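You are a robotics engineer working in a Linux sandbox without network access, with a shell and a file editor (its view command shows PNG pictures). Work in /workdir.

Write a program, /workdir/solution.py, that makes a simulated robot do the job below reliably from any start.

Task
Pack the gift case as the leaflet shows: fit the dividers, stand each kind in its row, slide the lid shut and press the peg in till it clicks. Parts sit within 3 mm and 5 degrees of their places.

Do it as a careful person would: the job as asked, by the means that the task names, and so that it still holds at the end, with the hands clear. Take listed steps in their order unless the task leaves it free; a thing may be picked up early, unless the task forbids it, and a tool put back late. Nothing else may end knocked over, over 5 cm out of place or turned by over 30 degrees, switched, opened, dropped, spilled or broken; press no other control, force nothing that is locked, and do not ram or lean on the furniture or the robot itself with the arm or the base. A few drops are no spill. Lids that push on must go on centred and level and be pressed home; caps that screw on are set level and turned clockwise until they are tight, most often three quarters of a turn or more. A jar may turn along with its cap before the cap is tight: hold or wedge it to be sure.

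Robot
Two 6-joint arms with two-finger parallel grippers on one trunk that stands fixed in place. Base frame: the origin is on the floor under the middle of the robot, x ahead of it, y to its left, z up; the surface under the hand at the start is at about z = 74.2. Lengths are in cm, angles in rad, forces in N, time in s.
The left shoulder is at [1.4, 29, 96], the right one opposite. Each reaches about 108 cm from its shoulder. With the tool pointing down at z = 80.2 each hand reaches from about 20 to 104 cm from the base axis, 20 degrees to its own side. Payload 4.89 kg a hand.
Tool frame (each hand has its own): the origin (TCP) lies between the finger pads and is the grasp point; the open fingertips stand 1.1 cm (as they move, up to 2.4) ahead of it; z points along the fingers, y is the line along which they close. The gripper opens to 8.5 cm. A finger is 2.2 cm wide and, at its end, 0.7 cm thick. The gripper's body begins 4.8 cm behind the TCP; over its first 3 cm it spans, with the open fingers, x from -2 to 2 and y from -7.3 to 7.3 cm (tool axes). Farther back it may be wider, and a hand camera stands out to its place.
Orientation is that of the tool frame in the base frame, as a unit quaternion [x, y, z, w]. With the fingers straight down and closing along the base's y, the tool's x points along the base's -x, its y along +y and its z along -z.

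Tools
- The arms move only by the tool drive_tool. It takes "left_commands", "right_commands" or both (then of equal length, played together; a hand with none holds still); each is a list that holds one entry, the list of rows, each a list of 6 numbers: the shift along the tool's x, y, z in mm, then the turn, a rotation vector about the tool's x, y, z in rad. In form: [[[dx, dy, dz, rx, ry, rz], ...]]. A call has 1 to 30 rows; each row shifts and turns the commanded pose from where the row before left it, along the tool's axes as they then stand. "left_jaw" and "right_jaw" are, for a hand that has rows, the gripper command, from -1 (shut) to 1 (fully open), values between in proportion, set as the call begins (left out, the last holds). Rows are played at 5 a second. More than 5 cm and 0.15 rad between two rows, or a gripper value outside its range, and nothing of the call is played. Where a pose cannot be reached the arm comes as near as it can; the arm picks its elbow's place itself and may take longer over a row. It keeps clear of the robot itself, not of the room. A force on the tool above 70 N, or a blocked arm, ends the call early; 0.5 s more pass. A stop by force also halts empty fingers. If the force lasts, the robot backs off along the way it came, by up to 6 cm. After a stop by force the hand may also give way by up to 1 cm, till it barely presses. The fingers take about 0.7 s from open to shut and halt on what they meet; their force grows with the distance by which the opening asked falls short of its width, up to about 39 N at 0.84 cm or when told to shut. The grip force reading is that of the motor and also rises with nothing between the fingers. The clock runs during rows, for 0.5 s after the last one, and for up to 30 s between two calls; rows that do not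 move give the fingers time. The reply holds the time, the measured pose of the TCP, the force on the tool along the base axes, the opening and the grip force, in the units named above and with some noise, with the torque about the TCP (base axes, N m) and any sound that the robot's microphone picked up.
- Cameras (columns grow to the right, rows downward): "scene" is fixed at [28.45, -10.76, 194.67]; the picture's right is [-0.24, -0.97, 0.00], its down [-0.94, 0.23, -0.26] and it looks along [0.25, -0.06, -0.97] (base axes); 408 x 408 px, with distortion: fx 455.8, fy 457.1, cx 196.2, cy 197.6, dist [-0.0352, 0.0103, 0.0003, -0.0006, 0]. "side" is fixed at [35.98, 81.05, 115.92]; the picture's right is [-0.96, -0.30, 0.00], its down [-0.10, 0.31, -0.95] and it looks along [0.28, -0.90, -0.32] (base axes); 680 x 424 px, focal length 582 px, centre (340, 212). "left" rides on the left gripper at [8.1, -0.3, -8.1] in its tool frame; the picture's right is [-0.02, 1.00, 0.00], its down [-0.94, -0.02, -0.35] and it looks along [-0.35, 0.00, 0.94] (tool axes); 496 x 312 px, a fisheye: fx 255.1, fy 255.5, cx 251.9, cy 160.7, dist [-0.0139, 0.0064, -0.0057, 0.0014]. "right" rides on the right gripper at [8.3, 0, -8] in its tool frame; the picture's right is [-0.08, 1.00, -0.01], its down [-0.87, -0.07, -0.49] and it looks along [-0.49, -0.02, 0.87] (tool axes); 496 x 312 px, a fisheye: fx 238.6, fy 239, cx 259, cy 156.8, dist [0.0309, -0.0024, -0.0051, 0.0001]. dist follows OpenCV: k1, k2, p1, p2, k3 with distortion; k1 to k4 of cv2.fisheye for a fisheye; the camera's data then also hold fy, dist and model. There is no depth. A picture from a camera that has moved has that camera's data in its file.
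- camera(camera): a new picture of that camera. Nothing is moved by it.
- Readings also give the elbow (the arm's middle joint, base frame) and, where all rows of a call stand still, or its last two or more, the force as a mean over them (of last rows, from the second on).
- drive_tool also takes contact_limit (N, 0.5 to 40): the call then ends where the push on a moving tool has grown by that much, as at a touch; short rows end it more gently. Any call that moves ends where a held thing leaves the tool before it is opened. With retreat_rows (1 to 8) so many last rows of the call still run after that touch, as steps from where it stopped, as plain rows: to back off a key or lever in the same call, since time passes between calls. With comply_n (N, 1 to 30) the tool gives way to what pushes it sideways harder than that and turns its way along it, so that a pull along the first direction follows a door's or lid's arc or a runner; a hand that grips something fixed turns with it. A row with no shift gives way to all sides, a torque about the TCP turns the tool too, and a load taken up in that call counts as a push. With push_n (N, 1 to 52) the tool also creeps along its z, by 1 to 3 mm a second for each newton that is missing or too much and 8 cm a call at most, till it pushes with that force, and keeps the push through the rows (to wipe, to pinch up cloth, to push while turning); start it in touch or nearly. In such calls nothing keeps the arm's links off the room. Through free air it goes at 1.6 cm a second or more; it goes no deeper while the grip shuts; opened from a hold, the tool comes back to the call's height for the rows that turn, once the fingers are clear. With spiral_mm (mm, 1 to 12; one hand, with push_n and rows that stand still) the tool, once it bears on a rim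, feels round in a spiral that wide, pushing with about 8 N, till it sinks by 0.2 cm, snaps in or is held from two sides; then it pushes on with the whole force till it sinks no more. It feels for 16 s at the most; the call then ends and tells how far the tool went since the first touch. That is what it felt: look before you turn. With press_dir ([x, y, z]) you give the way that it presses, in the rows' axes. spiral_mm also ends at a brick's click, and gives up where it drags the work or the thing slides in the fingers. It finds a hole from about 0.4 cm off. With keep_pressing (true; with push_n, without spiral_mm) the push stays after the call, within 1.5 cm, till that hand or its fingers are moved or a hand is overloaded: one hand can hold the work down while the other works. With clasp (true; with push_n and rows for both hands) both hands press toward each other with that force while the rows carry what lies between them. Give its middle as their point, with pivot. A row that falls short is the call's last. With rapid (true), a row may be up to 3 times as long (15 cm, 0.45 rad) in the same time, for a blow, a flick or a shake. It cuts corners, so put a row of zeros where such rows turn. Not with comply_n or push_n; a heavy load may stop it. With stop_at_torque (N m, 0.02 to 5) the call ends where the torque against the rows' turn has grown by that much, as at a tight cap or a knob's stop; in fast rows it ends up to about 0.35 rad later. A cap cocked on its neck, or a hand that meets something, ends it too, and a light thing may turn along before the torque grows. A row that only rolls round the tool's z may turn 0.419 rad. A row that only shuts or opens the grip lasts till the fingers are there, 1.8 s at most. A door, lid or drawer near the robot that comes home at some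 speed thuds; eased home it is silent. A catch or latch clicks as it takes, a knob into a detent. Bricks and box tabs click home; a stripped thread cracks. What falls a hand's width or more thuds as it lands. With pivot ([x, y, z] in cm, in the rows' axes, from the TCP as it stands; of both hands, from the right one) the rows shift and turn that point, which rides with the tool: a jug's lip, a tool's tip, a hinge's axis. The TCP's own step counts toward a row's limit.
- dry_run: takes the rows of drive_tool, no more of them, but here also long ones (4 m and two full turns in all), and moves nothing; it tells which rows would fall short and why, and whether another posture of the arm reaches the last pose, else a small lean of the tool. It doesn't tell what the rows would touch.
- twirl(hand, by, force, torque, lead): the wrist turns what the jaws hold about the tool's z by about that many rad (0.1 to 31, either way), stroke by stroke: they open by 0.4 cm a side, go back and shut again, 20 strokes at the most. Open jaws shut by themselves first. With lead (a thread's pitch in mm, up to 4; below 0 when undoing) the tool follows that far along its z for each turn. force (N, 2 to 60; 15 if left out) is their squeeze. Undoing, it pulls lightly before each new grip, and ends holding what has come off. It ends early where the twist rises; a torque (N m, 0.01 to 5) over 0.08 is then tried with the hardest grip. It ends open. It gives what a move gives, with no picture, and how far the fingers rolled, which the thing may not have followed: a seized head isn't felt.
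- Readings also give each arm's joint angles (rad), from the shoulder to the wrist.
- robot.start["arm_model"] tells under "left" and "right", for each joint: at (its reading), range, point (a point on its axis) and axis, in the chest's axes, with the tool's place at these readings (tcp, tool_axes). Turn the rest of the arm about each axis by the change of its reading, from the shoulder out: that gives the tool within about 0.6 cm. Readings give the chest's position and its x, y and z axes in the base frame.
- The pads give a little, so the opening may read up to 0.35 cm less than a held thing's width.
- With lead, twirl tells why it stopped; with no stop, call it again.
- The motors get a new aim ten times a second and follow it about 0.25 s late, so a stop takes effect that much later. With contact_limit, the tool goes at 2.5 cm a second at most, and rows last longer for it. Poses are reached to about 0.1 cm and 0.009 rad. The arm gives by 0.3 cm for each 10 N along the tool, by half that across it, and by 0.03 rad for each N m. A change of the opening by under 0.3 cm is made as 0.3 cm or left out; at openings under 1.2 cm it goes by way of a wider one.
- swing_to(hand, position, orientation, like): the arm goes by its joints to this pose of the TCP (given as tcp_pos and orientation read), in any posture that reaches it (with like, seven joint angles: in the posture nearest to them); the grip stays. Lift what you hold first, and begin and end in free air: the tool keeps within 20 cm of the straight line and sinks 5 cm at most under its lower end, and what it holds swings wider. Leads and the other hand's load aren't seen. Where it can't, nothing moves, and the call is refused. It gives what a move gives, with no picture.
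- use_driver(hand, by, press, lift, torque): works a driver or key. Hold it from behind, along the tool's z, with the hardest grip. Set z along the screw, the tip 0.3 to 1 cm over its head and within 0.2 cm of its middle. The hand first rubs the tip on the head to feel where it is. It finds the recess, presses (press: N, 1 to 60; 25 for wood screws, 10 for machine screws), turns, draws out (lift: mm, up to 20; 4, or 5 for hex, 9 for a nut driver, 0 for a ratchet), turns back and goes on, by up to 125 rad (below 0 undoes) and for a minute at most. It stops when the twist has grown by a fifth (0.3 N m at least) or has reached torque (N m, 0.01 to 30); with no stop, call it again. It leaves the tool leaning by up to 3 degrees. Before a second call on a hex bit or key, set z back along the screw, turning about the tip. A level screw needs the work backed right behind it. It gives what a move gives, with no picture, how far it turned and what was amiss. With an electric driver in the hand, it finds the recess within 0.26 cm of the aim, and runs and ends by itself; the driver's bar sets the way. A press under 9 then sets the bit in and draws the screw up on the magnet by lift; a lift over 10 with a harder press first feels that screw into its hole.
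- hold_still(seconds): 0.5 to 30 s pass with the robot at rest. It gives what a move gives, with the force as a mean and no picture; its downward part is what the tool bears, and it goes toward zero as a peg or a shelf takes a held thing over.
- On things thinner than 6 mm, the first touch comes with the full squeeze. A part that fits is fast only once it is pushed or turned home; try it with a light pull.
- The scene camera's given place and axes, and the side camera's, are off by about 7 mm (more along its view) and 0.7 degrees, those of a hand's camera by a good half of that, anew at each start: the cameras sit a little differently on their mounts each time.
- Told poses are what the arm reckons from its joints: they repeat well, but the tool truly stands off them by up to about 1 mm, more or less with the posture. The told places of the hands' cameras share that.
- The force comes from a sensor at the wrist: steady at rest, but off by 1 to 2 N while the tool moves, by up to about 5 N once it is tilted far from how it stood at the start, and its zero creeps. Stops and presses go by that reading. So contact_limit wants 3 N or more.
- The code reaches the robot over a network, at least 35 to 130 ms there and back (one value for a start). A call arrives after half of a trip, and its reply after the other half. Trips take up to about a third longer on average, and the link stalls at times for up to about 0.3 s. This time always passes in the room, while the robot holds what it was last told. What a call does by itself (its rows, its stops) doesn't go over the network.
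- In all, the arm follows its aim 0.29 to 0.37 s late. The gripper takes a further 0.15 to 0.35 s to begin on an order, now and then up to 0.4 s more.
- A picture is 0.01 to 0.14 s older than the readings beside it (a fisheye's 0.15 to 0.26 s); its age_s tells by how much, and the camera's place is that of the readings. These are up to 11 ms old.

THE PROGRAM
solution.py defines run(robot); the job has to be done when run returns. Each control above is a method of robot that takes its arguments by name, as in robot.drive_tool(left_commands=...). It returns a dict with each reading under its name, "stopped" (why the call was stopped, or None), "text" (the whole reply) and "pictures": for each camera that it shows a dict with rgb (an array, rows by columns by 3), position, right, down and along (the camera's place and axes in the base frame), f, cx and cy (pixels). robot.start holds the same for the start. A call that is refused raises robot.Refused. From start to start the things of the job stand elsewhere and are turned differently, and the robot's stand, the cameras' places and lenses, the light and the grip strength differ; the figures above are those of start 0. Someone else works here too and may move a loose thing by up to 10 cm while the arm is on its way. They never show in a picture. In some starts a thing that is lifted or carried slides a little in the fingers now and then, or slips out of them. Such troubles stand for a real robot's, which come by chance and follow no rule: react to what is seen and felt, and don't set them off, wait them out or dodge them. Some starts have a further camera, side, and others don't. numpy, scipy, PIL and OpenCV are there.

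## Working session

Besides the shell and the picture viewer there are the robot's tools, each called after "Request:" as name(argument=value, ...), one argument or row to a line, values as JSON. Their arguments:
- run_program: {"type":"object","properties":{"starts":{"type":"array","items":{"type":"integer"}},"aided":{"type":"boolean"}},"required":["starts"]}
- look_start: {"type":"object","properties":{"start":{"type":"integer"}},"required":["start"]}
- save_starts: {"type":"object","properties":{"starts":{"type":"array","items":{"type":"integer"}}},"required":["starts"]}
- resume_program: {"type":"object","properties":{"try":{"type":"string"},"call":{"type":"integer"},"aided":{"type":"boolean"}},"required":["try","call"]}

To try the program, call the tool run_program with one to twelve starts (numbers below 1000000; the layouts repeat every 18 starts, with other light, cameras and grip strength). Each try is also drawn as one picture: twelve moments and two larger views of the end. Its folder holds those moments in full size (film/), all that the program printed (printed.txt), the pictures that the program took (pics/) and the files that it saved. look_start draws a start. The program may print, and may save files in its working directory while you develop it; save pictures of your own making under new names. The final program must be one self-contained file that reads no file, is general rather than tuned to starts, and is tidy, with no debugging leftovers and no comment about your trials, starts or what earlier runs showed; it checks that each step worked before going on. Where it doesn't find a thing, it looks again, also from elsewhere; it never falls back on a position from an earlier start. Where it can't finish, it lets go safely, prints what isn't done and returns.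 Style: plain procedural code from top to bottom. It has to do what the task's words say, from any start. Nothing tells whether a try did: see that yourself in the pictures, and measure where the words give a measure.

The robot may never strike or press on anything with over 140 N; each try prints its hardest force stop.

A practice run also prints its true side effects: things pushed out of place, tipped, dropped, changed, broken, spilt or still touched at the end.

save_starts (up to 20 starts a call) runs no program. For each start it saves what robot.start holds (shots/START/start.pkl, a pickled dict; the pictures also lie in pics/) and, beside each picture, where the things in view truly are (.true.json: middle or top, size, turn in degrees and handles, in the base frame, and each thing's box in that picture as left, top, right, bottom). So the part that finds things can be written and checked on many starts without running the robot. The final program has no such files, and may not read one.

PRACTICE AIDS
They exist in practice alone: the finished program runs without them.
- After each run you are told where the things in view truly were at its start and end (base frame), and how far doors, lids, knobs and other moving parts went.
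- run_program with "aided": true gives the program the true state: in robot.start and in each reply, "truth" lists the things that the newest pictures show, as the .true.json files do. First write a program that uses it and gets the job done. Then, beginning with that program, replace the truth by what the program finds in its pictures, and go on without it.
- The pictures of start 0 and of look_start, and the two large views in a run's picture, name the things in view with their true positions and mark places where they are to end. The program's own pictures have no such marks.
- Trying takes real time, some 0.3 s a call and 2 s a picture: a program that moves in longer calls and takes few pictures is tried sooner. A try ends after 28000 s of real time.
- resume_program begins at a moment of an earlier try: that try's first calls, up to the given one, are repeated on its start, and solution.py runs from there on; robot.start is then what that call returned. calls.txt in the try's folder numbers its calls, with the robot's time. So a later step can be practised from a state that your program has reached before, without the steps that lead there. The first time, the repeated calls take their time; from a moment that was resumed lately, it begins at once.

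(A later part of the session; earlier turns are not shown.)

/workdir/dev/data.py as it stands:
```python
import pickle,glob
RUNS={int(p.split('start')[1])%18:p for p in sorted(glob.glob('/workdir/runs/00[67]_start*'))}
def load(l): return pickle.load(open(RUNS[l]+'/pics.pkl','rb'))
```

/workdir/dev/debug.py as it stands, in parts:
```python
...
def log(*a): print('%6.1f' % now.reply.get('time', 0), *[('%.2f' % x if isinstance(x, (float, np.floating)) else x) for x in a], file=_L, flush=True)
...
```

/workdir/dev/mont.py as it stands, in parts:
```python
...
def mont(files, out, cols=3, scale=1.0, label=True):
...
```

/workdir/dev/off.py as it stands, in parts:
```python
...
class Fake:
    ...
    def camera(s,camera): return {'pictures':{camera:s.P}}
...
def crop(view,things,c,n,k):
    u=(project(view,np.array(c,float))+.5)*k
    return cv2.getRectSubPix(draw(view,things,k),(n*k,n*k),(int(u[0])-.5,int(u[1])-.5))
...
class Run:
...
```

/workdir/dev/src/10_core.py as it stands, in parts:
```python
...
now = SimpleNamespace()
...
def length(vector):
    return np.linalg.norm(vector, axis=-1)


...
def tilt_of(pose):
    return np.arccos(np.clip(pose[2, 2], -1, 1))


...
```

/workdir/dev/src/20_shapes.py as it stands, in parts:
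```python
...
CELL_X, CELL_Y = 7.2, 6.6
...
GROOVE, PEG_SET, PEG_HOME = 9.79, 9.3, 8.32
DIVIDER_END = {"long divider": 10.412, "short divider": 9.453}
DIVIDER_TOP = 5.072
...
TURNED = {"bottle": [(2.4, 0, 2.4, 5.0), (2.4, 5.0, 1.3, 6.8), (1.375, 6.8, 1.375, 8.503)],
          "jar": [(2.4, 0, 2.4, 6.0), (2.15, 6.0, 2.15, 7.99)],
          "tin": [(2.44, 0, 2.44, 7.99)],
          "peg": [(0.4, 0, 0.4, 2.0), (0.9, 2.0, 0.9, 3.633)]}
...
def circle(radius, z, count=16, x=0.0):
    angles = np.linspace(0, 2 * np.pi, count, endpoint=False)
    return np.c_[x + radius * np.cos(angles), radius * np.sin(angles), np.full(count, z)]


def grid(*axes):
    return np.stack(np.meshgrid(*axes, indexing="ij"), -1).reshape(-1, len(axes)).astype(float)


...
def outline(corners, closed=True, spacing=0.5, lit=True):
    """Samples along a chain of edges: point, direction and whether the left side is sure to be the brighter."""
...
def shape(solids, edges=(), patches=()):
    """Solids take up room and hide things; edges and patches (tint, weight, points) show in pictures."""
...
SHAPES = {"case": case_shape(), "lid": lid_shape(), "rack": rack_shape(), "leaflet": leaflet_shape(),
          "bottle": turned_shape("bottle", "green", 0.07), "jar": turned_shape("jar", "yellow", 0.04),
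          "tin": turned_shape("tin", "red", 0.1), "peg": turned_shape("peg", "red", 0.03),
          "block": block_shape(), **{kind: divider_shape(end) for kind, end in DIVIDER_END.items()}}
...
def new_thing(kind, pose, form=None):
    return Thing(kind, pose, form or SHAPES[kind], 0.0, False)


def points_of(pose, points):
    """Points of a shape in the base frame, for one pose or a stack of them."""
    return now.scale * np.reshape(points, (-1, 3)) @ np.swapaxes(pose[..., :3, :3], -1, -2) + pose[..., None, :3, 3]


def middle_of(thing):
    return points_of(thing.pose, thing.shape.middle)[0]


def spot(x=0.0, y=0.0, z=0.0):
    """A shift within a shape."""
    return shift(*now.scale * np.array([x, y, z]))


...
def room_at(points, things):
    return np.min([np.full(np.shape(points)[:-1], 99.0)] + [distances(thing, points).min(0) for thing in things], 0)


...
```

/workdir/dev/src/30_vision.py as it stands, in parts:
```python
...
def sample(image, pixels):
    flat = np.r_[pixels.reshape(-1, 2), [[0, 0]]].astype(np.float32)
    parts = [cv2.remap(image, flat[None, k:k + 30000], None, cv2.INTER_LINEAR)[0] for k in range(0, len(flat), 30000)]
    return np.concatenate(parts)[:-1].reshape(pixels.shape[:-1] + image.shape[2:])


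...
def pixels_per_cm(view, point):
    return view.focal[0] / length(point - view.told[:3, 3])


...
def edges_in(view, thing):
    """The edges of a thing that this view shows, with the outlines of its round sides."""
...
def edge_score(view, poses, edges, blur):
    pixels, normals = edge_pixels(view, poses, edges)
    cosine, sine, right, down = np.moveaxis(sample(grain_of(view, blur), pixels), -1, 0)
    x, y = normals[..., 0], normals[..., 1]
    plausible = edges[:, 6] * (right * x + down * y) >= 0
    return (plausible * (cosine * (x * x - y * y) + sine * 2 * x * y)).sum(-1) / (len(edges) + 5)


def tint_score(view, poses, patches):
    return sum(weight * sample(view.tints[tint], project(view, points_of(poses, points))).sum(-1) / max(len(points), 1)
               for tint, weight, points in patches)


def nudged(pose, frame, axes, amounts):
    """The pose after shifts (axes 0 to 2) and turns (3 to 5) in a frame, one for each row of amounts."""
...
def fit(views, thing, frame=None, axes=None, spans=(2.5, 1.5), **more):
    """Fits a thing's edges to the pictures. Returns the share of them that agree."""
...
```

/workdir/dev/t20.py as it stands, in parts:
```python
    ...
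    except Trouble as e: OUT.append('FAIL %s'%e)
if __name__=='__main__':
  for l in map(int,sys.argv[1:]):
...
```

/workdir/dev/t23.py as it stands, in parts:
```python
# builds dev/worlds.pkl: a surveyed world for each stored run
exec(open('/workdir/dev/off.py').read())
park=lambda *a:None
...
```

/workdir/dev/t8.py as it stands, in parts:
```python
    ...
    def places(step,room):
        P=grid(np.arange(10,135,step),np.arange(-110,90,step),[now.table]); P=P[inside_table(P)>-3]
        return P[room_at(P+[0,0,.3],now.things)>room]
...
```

View /workdir/v/a.png

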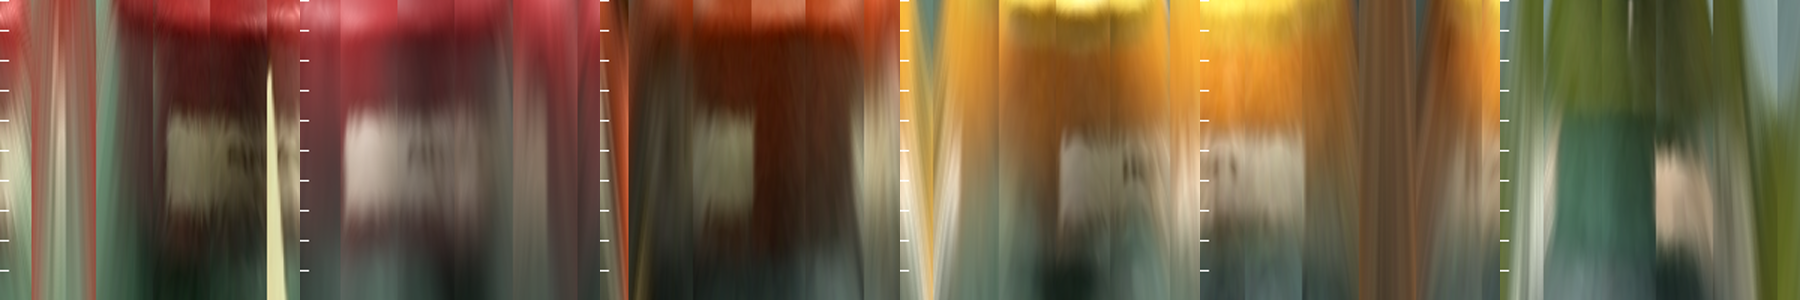

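```bash
cd /workdir && cat > dev/src/57_fallen.py <<'EOF'


# ---------------------------------------------------------------- things that have fallen

def fallen_shape(kind):
    """A shape with edges and patches that serve in any attitude."""
    form = SHAPES[kind]
    if kind in DIVIDER_END:
        end, slot, mouth = DIVIDER_END[kind], *((CELL_X / 2, DIVIDER_TOP - 0.5) if kind == "long divider" else (CELL_Y / 2, 0.5))
        edges = [outline([(-end, y, 0), (end, y, 0), (end, y, DIVIDER_TOP), (-end, y, DIVIDER_TOP)], lit=False) for y in (-0.15, 0.15)]
        edges += [outline([(x + side, y, mouth), (x + side, y, DIVIDER_TOP / 2)], False, 0.4, False)
                  for x, side, y in grid([-slot, slot], [-0.2, 0.2], [-0.15, 0.15])]
        return shape(form.solids, edges, [("table", -1.0, grid(np.linspace(1 - end, end - 1, 5), [0], [1, 4]))])
    if kind in TURNED:
        rims = sorted({ring for section in TURNED[kind] for ring in (section[:2], section[2:])})
        tint, axis = {"bottle": "green", "jar": "yellow"}.get(kind, "red"), grid([0], [0], np.linspace(0.15, 1.85, 6) * form.middle[2])
        return shape(form.solids, [outline(circle(radius, z, 8 + int(8 * radius)), lit=False, spacing=1) for radius, z in rims],
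                     [("table", -0.5, axis), (tint, 0.5, axis[4:] if kind == "peg" else axis)])
    return shape(form.solids, [form.edges], form.patches[:3])


def height_map(point):
    """How high the known things reach round a point; gives a function of places."""
    cells = grid(np.arange(-30, 30, 0.4), np.arange(-30, 30, 0.4), np.arange(0, 14, 0.25)).reshape(150, 150, -1, 3)
    near = [thing for thing in now.things if length((middle_of(thing) - point)[:2]) < 25 + thing.shape.size and thing.kind != "clutter"]
    heights = np.float32((cells[..., 2] - 0.15).clip(0) * (room_at(cells + [*point[:2], now.table], near) < 0.25)).max(-1)
    return lambda places: now.table + sample(heights, ((places - point)[..., 1::-1] / 0.4).round() + 75)


def facing(view, poses):
    """The poses of round things, each spun so that its x points toward the camera."""
    x, y, _ = np.einsum("nij,ni->jn", poses[:, :3, :3], view.told[:3, 3] - poses[:, :3, 3])
    return poses @ nudged(np.eye(4), np.eye(4), (5,), np.arctan2(y, x)[:, None])


def likely_poses(views, thing, point, chance):
    """Throws a thing down at random round a point and breeds the throws that agree best with the pictures."""
    form, heights = thing.shape, height_map(point)
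    low, high = form.points.min(0), form.points.max(0)
    body = grid(*[np.linspace(a, b, 2 + int((b - a) / max(0.7, (high - low)[1] / 12))) for a, b in zip(low, high)])
    body = body[abs(room_at(now.scale * body, [new_thing(thing.kind, np.eye(4))])) < 0.2]
    edges = form.edges
    for r0, z0, r1, z1 in TURNED.get(thing.kind, []):
        edges = np.vstack([edges] + [outline([(0.1 * r0, side * r0, z0), (0.1 * r1, side * r1, z1)], False, form.size / 30, False)
                                     for side in (-1, 1)])
    count = 40000
    tips = chance.uniform(-np.pi, np.pi, (count, 3)) * ([1, 0.15, 0.15] if thing.kind == "lid" else [1, 0.3, 1])
    tips[:, 1:] = np.where(chance.random((count, 2)) < 0.5, np.pi / 2 * (tips[:, 1:] / [9, np.pi / 2]).round(), tips[:, 1:])
    throws = np.c_[point + chance.normal(0, 5, (count, 3)), tips]
    for spread in (1.6, 1.1, 0.7, 0.5, 0.3, 0.2):
        poses = np.tile(np.eye(4), (len(throws), 1, 1))
        poses[:, :3, 3], poses[:, :3, :3] = throws[:, :3], Rotation.from_euler("ZYX", throws[:, 3:]).as_matrix()
        poses = poses @ spot(*-form.middle)
        if spread > 0.6:
            rise = np.concatenate([(heights(skin) - skin[..., 2]).max(1) for skin in (points_of(part, body) for part in np.array_split(poses, 20))])
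            poses[:, 2, 3] += rise
            throws[:, 2] += rise
        scores = 0
        for view in views:
            some = edges[chance.choice(len(edges), 40, replace=False)]
            shown = facing(view, poses) if thing.kind in TURNED else poses
            blur = 0.8 * 2 ** int(np.clip(np.log2(0.6 * spread * pixels_per_cm(view, point)), 0, 2))
            scores = scores + edge_score(view, shown, some, blur) + tint_score(view, shown, form.patches)
        best = np.argsort(-scores)[:3000]
        # Only a few are kept of those that lie alike, so that the first good one doesn't crowd out the rest.
        niches = np.c_[throws[best, :3] / 2.5, 2 * abs(poses[best, :3, 0 if thing.kind in DIVIDER_END else 2]), 1.5 * poses[best, 2, 2]].round()
        best = best[np.sort(np.unique(niches, axis=0, return_index=True)[1])][:int(150 * spread)]
        throws = np.repeat(throws[best], 10000 // len(best), 0)
        throws += chance.normal(0, spread, throws.shape) * chance.random((len(throws), 1)) / [1, 1, 1, form.size, form.size, 3]
    return poses[best]


def examine(views, kind, point):
    """Finds a thing in any attitude round a point."""
    form, trials = fallen_shape(kind), []
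    poses = likely_poses(views, new_thing(kind, None, form), point, np.random.default_rng(len(now.ruled_out)))
    for pose in poses[:6]:
        trial = new_thing(kind, pose, form)
        trial.score = fit(views, trial, axes=range(6), spans=(4, 2.5, 1.5))
        trial.score += np.mean([edge_score(view, trial.pose, edges_in(view, trial), 0.8) + tint_score(view, trial.pose, form.patches) for view in views])
        trials.append(trial)
    return trials
EOF
cat > dev/t25.py <<'EOF'
# fallen things offline
exec(open('/workdir/dev/off.py').read()); import re
CASES=[]
for f in sorted(glob.glob('runs/019_*/log.txt')):
    for m in re.finditer(r'FELL (.*) n \d+ PICS (\d+) (\d+) .*case \[(.*)\]',open(f).read()):
        c=np.array(m[4].split(),float)
        if c[2]>-5: CASES.append((f.split('/')[1],m[1],int(m[2]),int(m[3]),c))
for s,a in [(18,28),(19,36),(21,27),(22,32),(24,27),(25,25)]: CASES.append(('017_start%d'%s,None,a,a+4,None))
def load_case(i):
    name,kind,a,b,c=CASES[i]; R=Run(name); vs=[R.view(k) for k in range(a,b+1)]; T=[u for k in range(a-1,b+1) for u in R.pics[k]['truth']]
    if kind is None:
        u=max([u for u in T if 'divider' in u['name']],key=lambda u:u['tilt']); kind=u['name']; idx=int(re.findall(r'PICS \d+ \d+ (\d+)',open(R.path+'/log.txt').read())[-1]); now.things.pop(idx)
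    else: u=min(T,key=lambda u:length(points_of(now.case.pose,c)[0]-u['centre']))
    return name,kind,vs,u
if __name__=='__main__':
  ims=[]
  for i in eval(sys.argv[1]):
    if i>=len(CASES): break
    name,kind,vs,u=load_case(i); t0=time.time(); rg=np.random.default_rng(i)
    tr=examine(vs,kind,np.r_[u['centre'][:2]+rg.normal(0,3,2),now.table+5]); e=lambda t:length(middle_of(t)-u['centre']); b=max(tr,key=lambda t:t.score)
    print(i,name[-3:],kind,'tilt %d/%d'%(np.degrees(tilt_of(b.pose)),u['tilt']),'score %.2f err %.2f'%(b.score,e(b)),'rank',tr.index(b),'wrong %.2f'%max([t.score for t in tr if e(t)>1],default=0),'%.0fs'%(time.time()-t0),flush=True)
    ims.append(crop(vs[2],[b],u['centre'],200,1))
  mont(ims,sys.argv[2],9,1)
EOF
(python3 dev/t25.py "range(0,50,2)" v/a.png > v/r1.txt 2>&1 & python3 dev/t25.py "range(1,50,2)" v/b.png > v/r2.txt 2>&1; wait); sort -n v/r1.txt v/r2.txt
```

```text
0 234 tin tilt 11/0 score 1.45 err 0.89 rank 2 wrong 0.00 8s
1 234 tin tilt 177/0 score 1.55 err 0.21 rank 2 wrong 0.00 7s
2 234 peg tilt 105/105 score 1.72 err 0.04 rank 1 wrong 0.00 7s
3 234 lid tilt 6/6 score 3.12 err 0.03 rank 0 wrong 0.00 7s
4 235 short divider tilt 42/88 score 0.79 err 12.35 rank 3 wrong 0.79 7s
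5 235 bottle tilt 140/90 score 0.81 err 1.91 rank 3 wrong 0.81 6s
6 235 jar tilt 89/90 score 1.62 err 0.12 rank 2 wrong 0.00 7s
7 235 tin tilt 88/89 score 1.79 err 0.13 rank 3 wrong 0.00 7s
8 236 long divider tilt 91/92 score 0.90 err 0.69 rank 0 wrong 0.00 8s
9 236 short divider tilt 92/92 score 1.62 err 0.11 rank 3 wrong 1.08 8s
10 236 short divider tilt 89/91 score 1.60 err 0.07 rank 0 wrong 1.24 7s
11 236 bottle tilt 159/90 score 0.71 err 2.06 rank 3 wrong 0.71 7s
12 236 jar tilt 0/0 score 1.71 err 0.12 rank 0 wrong 1.21 7s
13 236 tin tilt 179/0 score 1.89 err 0.11 rank 4 wrong 0.00 7s
14 237 jar tilt 6/0 score 1.52 err 0.55 rank 0 wrong 0.00 7s
15 237 tin tilt 179/0 score 1.87 err 0.05 rank 5 wrong 0.00 7s
16 238 jar tilt 0/0 score 1.67 err 0.14 rank 1 wrong 0.00 7s
17 238 tin tilt 179/0 score 1.79 err 0.16 rank 0 wrong 0.00 7s
18 238 jar tilt 88/90 score 1.50 err 0.19 rank 1 wrong 0.85 7s
19 238 peg tilt 21/180 score 1.15 err 1.69 rank 2 wrong 1.15 6s
20 238 lid tilt 0/0 score 2.88 err 0.13 rank 5 wrong 0.00 8s
21 242 bottle tilt 89/90 score 1.24 err 0.07 rank 3 wrong 0.82 7s
22 242 tin tilt 0/0 score 1.89 err 0.08 rank 3 wrong 0.00 7s
23 242 jar tilt 0/0 score 1.82 err 0.07 rank 0 wrong 1.37 7s
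24 242 lid tilt 0/0 score 3.24 err 0.10 rank 0 wrong 0.00 7s
25 245 long divider tilt 45/0 score 0.51 err 10.56 rank 2 wrong 0.51 8s
26 245 long divider tilt 90/92 score 1.68 err 0.03 rank 0 wrong 0.68 7s
27 245 short divider tilt 0/0 score 1.61 err 0.12 rank 2 wrong 1.41 7s
28 245 short divider tilt 87/40 score 1.42 err 10.29 rank 2 wrong 1.42 7s
29 245 bottle tilt 0/0 score 1.58 err 0.07 rank 2 wrong 0.00 7s
30 245 jar tilt 1/0 score 1.82 err 0.11 rank 0 wrong 0.00 6s
31 245 tin tilt 82/83 score 1.73 err 0.06 rank 1 wrong 0.90 6s
32 248 bottle tilt 162/0 score 0.80 err 1.20 rank 3 wrong 0.80 7s
33 248 jar tilt 0/0 score 1.68 err 0.15 rank 1 wrong 1.22 7s
34 248 lid tilt 0/0 score 3.15 err 0.08 rank 0 wrong 2.27 6s
35 251 jar tilt 0/0 score 1.79 err 0.08 rank 1 wrong 1.16 7s
36 251 tin tilt 89/90 score 1.31 err 0.05 rank 0 wrong 0.78 7s
37 251 tin tilt 90/89 score 1.59 err 0.02 rank 0 wrong 0.80 7s
38 251 peg tilt 94/95 score 1.66 err 0.10 rank 5 wrong 1.21 6s
39 251 lid tilt 0/0 score 3.01 err 0.05 rank 2 wrong 0.00 7s
40 t18 long divider tilt 117/117 score 1.38 err 0.09 rank 3 wrong 0.88 7s
41 t19 long divider tilt 50/45 score 1.47 err 0.10 rank 2 wrong 0.00 7s
42 t21 long divider tilt 90/90 score 1.81 err 0.04 rank 0 wrong 0.00 7s
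43 t22 short divider tilt 51/45 score 1.51 err 0.22 rank 0 wrong 0.00 7s
44 t24 long divider tilt 50/45 score 1.59 err 0.26 rank 5 wrong 1.16 8s
45 t25 long divider tilt 50/45 score 1.36 err 0.40 rank 4 wrong 0.86 8s
```

```bash
cd /workdir && ls dev dev/src && wc -l dev/src/* && cat dev/build.sh && cat dev/ed.py && cat dev/src/10_core.py
```

```text
dev:
base0.py
build.sh
cal.pkl
data.py
debug.py
drop.py
ed.py
m1.py
m2.py
m3.py
meas.py
mont.py
off.py
p1.npy
rec.py
resume.py
src
src_bak4
src_bak5
strips.pkl
sv0.pkl
sv1.pkl
sv10.pkl
sv11.pkl
sv12.pkl
sv13.pkl
sv14.pkl
sv15.pkl
sv16.pkl
sv17.pkl
sv2.pkl
sv3.pkl
sv4.pkl
sv5.pkl
sv6.pkl
sv7.pkl
sv8.pkl
sv9.pkl
t1.py
t10.py
t11.py
t12.py
t13.py
t14.py
t15.py
t16.py
t17.py
t18.py
t19.py
t2.py
t20.py
t21.py
t22.py
t23.py
t24.py
t25.py
t2p.py
t3.py
t4.py
t5.py
t6.py
t7.py
t8.py
t9.py
tr.py
worlds.pkl
x1.py
x2.py
x3.py
x4.py
x5.py
x_state.py

dev/src:
10_core.py
20_shapes.py
30_vision.py
40_plan.py
50_find.py
55_locate.py
57_fallen.py
60_steps.py
70_job.py
  213 dev/src/10_core.py
  206 dev/src/20_shapes.py
  271 dev/src/30_vision.py
  295 dev/src/40_plan.py
  153 dev/src/50_find.py
  116 dev/src/55_locate.py
   82 dev/src/57_fallen.py
  239 dev/src/60_steps.py
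  138 dev/src/70_job.py
 1713 total
#!/bin/bash
# build.sh [final | extra files...]
cd /workdir
if [ "$1" = final ]; then cat dev/src/*.py > solution.py; else cat dev/src/*.py "$@" dev/debug.py > solution.py; fi
python3 -m py_compile solution.py && wc -l solution.py
def rep(f,a,b):
    p='/workdir/dev/'+(f if f.endswith('.py') else [x for x in __import__('glob').glob('src/%s*'%f,root_dir='/workdir/dev')][0]); s=open(p).read()
    assert s.count(a)==1,(f,s.count(a),a); open(p,'w').write(s.replace(a,b))
def fun(name,new):
    import glob,re
    for p in glob.glob('/workdir/dev/src/*.py'):
        s=open(p).read(); m=re.search(r'^def %s\(.*?(?=\n\n\n|\n*\Z)'%name,s,re.S|re.M)
        if m:
            s=s[:m.start()]+new.strip('\n')+s[m.end():]
            open(p,'w').write(re.sub(r'\n{4,}','\n\n\n',s).rstrip('\n')+'\n'); return
    raise KeyError(name)
"""Packs the gift case: dividers, three rows of goods, sliding lid, locking peg.

Lengths are in cm and angles in rad. A pose is a 4 x 4 matrix in the base frame.
"""
from dataclasses import make_dataclass
from functools import lru_cache
from types import SimpleNamespace

import cv2
import numpy as np
from scipy.optimize import least_squares
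from scipy.spatial import ConvexHull
from scipy.spatial.transform import Rotation

HANDS = ("left", "right")
SIDE = {"left": 1.0, "right": -1.0}
OTHER = {"left": "right", "right": "left"}
FULL_OPENING = 8.52
FINGERS_DOWN = np.diag([-1.0, 1.0, -1.0, 1.0])

# What the program knows at the moment: the robot, its last readings and the things on the table.
now = SimpleNamespace()


class Trouble(Exception):
    """A step did not work out."""


# ---------------------------------------------------------------- poses

def shift(x=0.0, y=0.0, z=0.0):
    pose = np.eye(4)
    pose[:3, 3] = x, y, z
    return pose


def turn(x=0.0, y=0.0, z=0.0):
    pose = np.eye(4)
    pose[:3, :3] = cv2.Rodrigues(np.array([x, y, z], float))[0]
    return pose


def inverse(pose):
    return np.linalg.inv(pose)


def apply(pose, points):
    return np.asarray(points, float) @ pose[:3, :3].T + pose[:3, 3]


def length(vector):
    return np.linalg.norm(vector, axis=-1)


def unit(vector):
    return vector / np.maximum(length(vector), 1e-12)[..., None]


def wrap(angle):
    return (angle + np.pi) % (2 * np.pi) - np.pi


def heading(pose):
    return np.arctan2(pose[1, 0], pose[0, 0])


def rotation_of(pose):
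    return Rotation.from_matrix(pose[:3, :3]).as_rotvec()


def tilt_of(pose):
    return np.arccos(np.clip(pose[2, 2], -1, 1))


def at_height(pose, z):
    return shift(z=z - pose[2, 3]) @ pose


def swing(start, end):
    """The shortest rotation vector that takes one unit vector to another."""
    axis = np.cross(start, end)
    return unit(axis) * np.arctan2(length(axis), np.dot(start, end))


# ---------------------------------------------------------------- arms

UPPER_ARM, FOREARM, WRIST_OFFSET, WRIST_LINK, TOOL_LENGTH = 42.5, 39.2, 13.4, 10.0, 24.2


def posture(hand, poses):
    """Elbow-up inverse kinematics for one pose or a stack of them; spare is the reach left over."""
    side, base = SIDE[hand], now.shoulder[hand]
    along = poses[..., :3, 2]
    wrist = poses[..., :3, 3] - TOOL_LENGTH * along
    out = wrist - base
    bearing = np.arctan2(out[..., 1], out[..., 0])
    bearing = bearing + side * np.arcsin(WRIST_OFFSET / np.maximum(length(out[..., :2]), WRIST_OFFSET))
    normal = np.stack([-np.sin(bearing), np.cos(bearing), 0 * bearing], -1)
    link = unit(np.cross(along, normal))
    knuckle = wrist - WRIST_LINK * link
    forearm_end = knuckle + side * WRIST_OFFSET * normal
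    span = length(forearm_end - base)
    line = unit(forearm_end - base)
    ahead = np.minimum((span ** 2 + UPPER_ARM ** 2 - FOREARM ** 2) / (2 * span), UPPER_ARM)[..., None]
    elbow = base + line * ahead + np.cross(line, normal) * np.sqrt(UPPER_ARM ** 2 - ahead ** 2)
    roll = np.arctan2(-(poses[..., :3, 1] * link).sum(-1), -(poses[..., :3, 0] * link).sum(-1))
    spare = UPPER_ARM + FOREARM - span
    sound = (span > 20) & (abs(roll) < 2.98) & (abs((along * normal).sum(-1)) < 0.9) & (abs(bearing) < 1.9)
    return SimpleNamespace(spare=np.where(sound, spare, -99.0), yaw=bearing + roll, roll=roll,
                           wrist=wrist, knuckle=knuckle, forearm_end=forearm_end, elbow=elbow)


def reaches(hand, poses, spare=0.5):
    return posture(hand, poses).spare > spare


def within_reach(hand, pose, pivot=None):
    """The pose, leant back toward the shoulder about a pivot as far as the arm needs."""
    pivot = pose[:3, 3] if pivot is None else pivot
    axis = unit(np.cross(pivot - now.shoulder[hand], [0, 0, 1]))
    leant = np.array([shift(*pivot) @ turn(*lean * axis) @ shift(*-pivot) @ pose for lean in np.arange(0, 0.9, 0.03)])
    return leant[np.argmax(reaches(hand, leant))]


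def tool(hand):
    pose = shift(*now.reply[hand + "_tcp_pos"] - now.bias[hand])
    pose[:3, :3] = Rotation.from_quat(now.reply[hand + "_orientation"]).as_matrix()
    return pose


def opening(hand):
    return now.reply[hand + "_width"]


def force(hand):
    return np.array(now.reply.get(hand + "_mean force", now.reply[hand + "_wrist_force"]))


def torque(hand):
    return np.array(now.reply[hand + "_torque"])


def coordinates(hand, pose):
    """Place, lean and yaw of a tool pose; the yaw is counted the way the wrist has to turn to get there."""
    lean = swing([0, 0, -1.0], pose[:3, 2])
    yaw = heading(turn(*-lean) @ pose @ FINGERS_DOWN)
    wound = posture(hand, pose).yaw
    return np.r_[pose[:3, 3], apply(turn(z=-yaw), lean)[:2], wound + wrap(yaw - wound)]


def between(hand, start, end, step):
    """Poses from start (left out) to end, a row's worth apart."""
    a, b = coordinates(hand, start), coordinates(hand, end)
    count = int(max(1, np.ceil(length((b - a)[:3]) / step), np.ceil(length((b - a)[3:]) / 0.145)))
    while True:
        poses = [shift(*c[:3]) @ turn(z=c[5]) @ turn(*c[3:5]) @ FINGERS_DOWN for c in np.linspace(a, b, count + 1)]
        if max(length(rotation_of(inverse(p) @ q)) for p, q in zip(poses, poses[1:])) < min(0.148, 0.06 * step):
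            return poses[1:]
        count += 1 + count // 10


def drive(hand, rows, **options):
    now.reply = now.robot.drive_tool(**{hand + "_commands": [np.asarray(rows, float).tolist()]}, **options)
    now.clicks += any(sound in str(now.reply.get("heard")) for sound in ("click", "snap"))
    return now.reply["stopped"]


def move(hand, *goals, step=4.5, rest=0, width=None, **options):
    """Takes the tool through the goals in straight lines. Returns why it stopped early, or None."""
    poses = [now.aim[hand]]
    for goal in goals:
        if abs(goal - poses[-1]).max() > 1e-4:
            poses += between(hand, poses[-1], goal, step)
    poses += [goals[-1]] * max(rest, width is not None and len(poses) < 2)
    steps = [inverse(p) @ q for p, q in zip(poses, poses[1:])]
    rows = [np.r_[10 * s[:3, 3], rotation_of(s)] for s in steps]
    if width is not None:
        options[hand + "_jaw"] = float(np.clip(2 * width / FULL_OPENING - 1, -1, 1))
    stopped = None
    while rows and not stopped:
        stopped = drive(hand, rows[:30], **options)
        rows = rows[30:]
    # The commanded pose is not reported: it is tracked here, and drawn toward the measured one.
    error = inverse(goals[-1]) @ tool(hand)
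    if stopped or length(error[:3, 3]) > 0.3 or length(rotation_of(error)) > 0.025:
        now.aim[hand] = tool(hand)
    else:
        now.aim[hand] = goals[-1] @ shift(*0.35 * error[:3, 3]) @ turn(*0.35 * rotation_of(error))
    return stopped


def set_opening(hand, width):
    drive(hand, [[0] * 6], **{hand + "_jaw": float(np.clip(2 * width / FULL_OPENING - 1, -1, 1))})
    return opening(hand)


def settle(seconds=0.6):
    now.reply = now.robot.hold_still(seconds=seconds)


def begin(robot):
    vars(now).clear()
    now.robot, now.reply = robot, robot.start
    chest = np.array(robot.start["chest position"])
    now.shoulder = {hand: chest + robot.start["arm_model"][hand]["point"][0] for hand in HANDS}
    now.camera_fix = {camera: np.zeros(6) for camera in ("scene",) + HANDS}
    now.bias = {camera: np.zeros(3) for camera in now.camera_fix}
    now.aim = {hand: tool(hand) for hand in HANDS}
    now.scale, now.table, now.table_colour = 1.0, 74.2, (3.0, 0.03, 100, 140)
    now.wall = np.array([0, -1.0, 200])
    now.things, now.ruled_out, now.balance, now.clicks = [], [], {}, 0
    now.case = now.held = now.rack_home = now.good_stand = None
```

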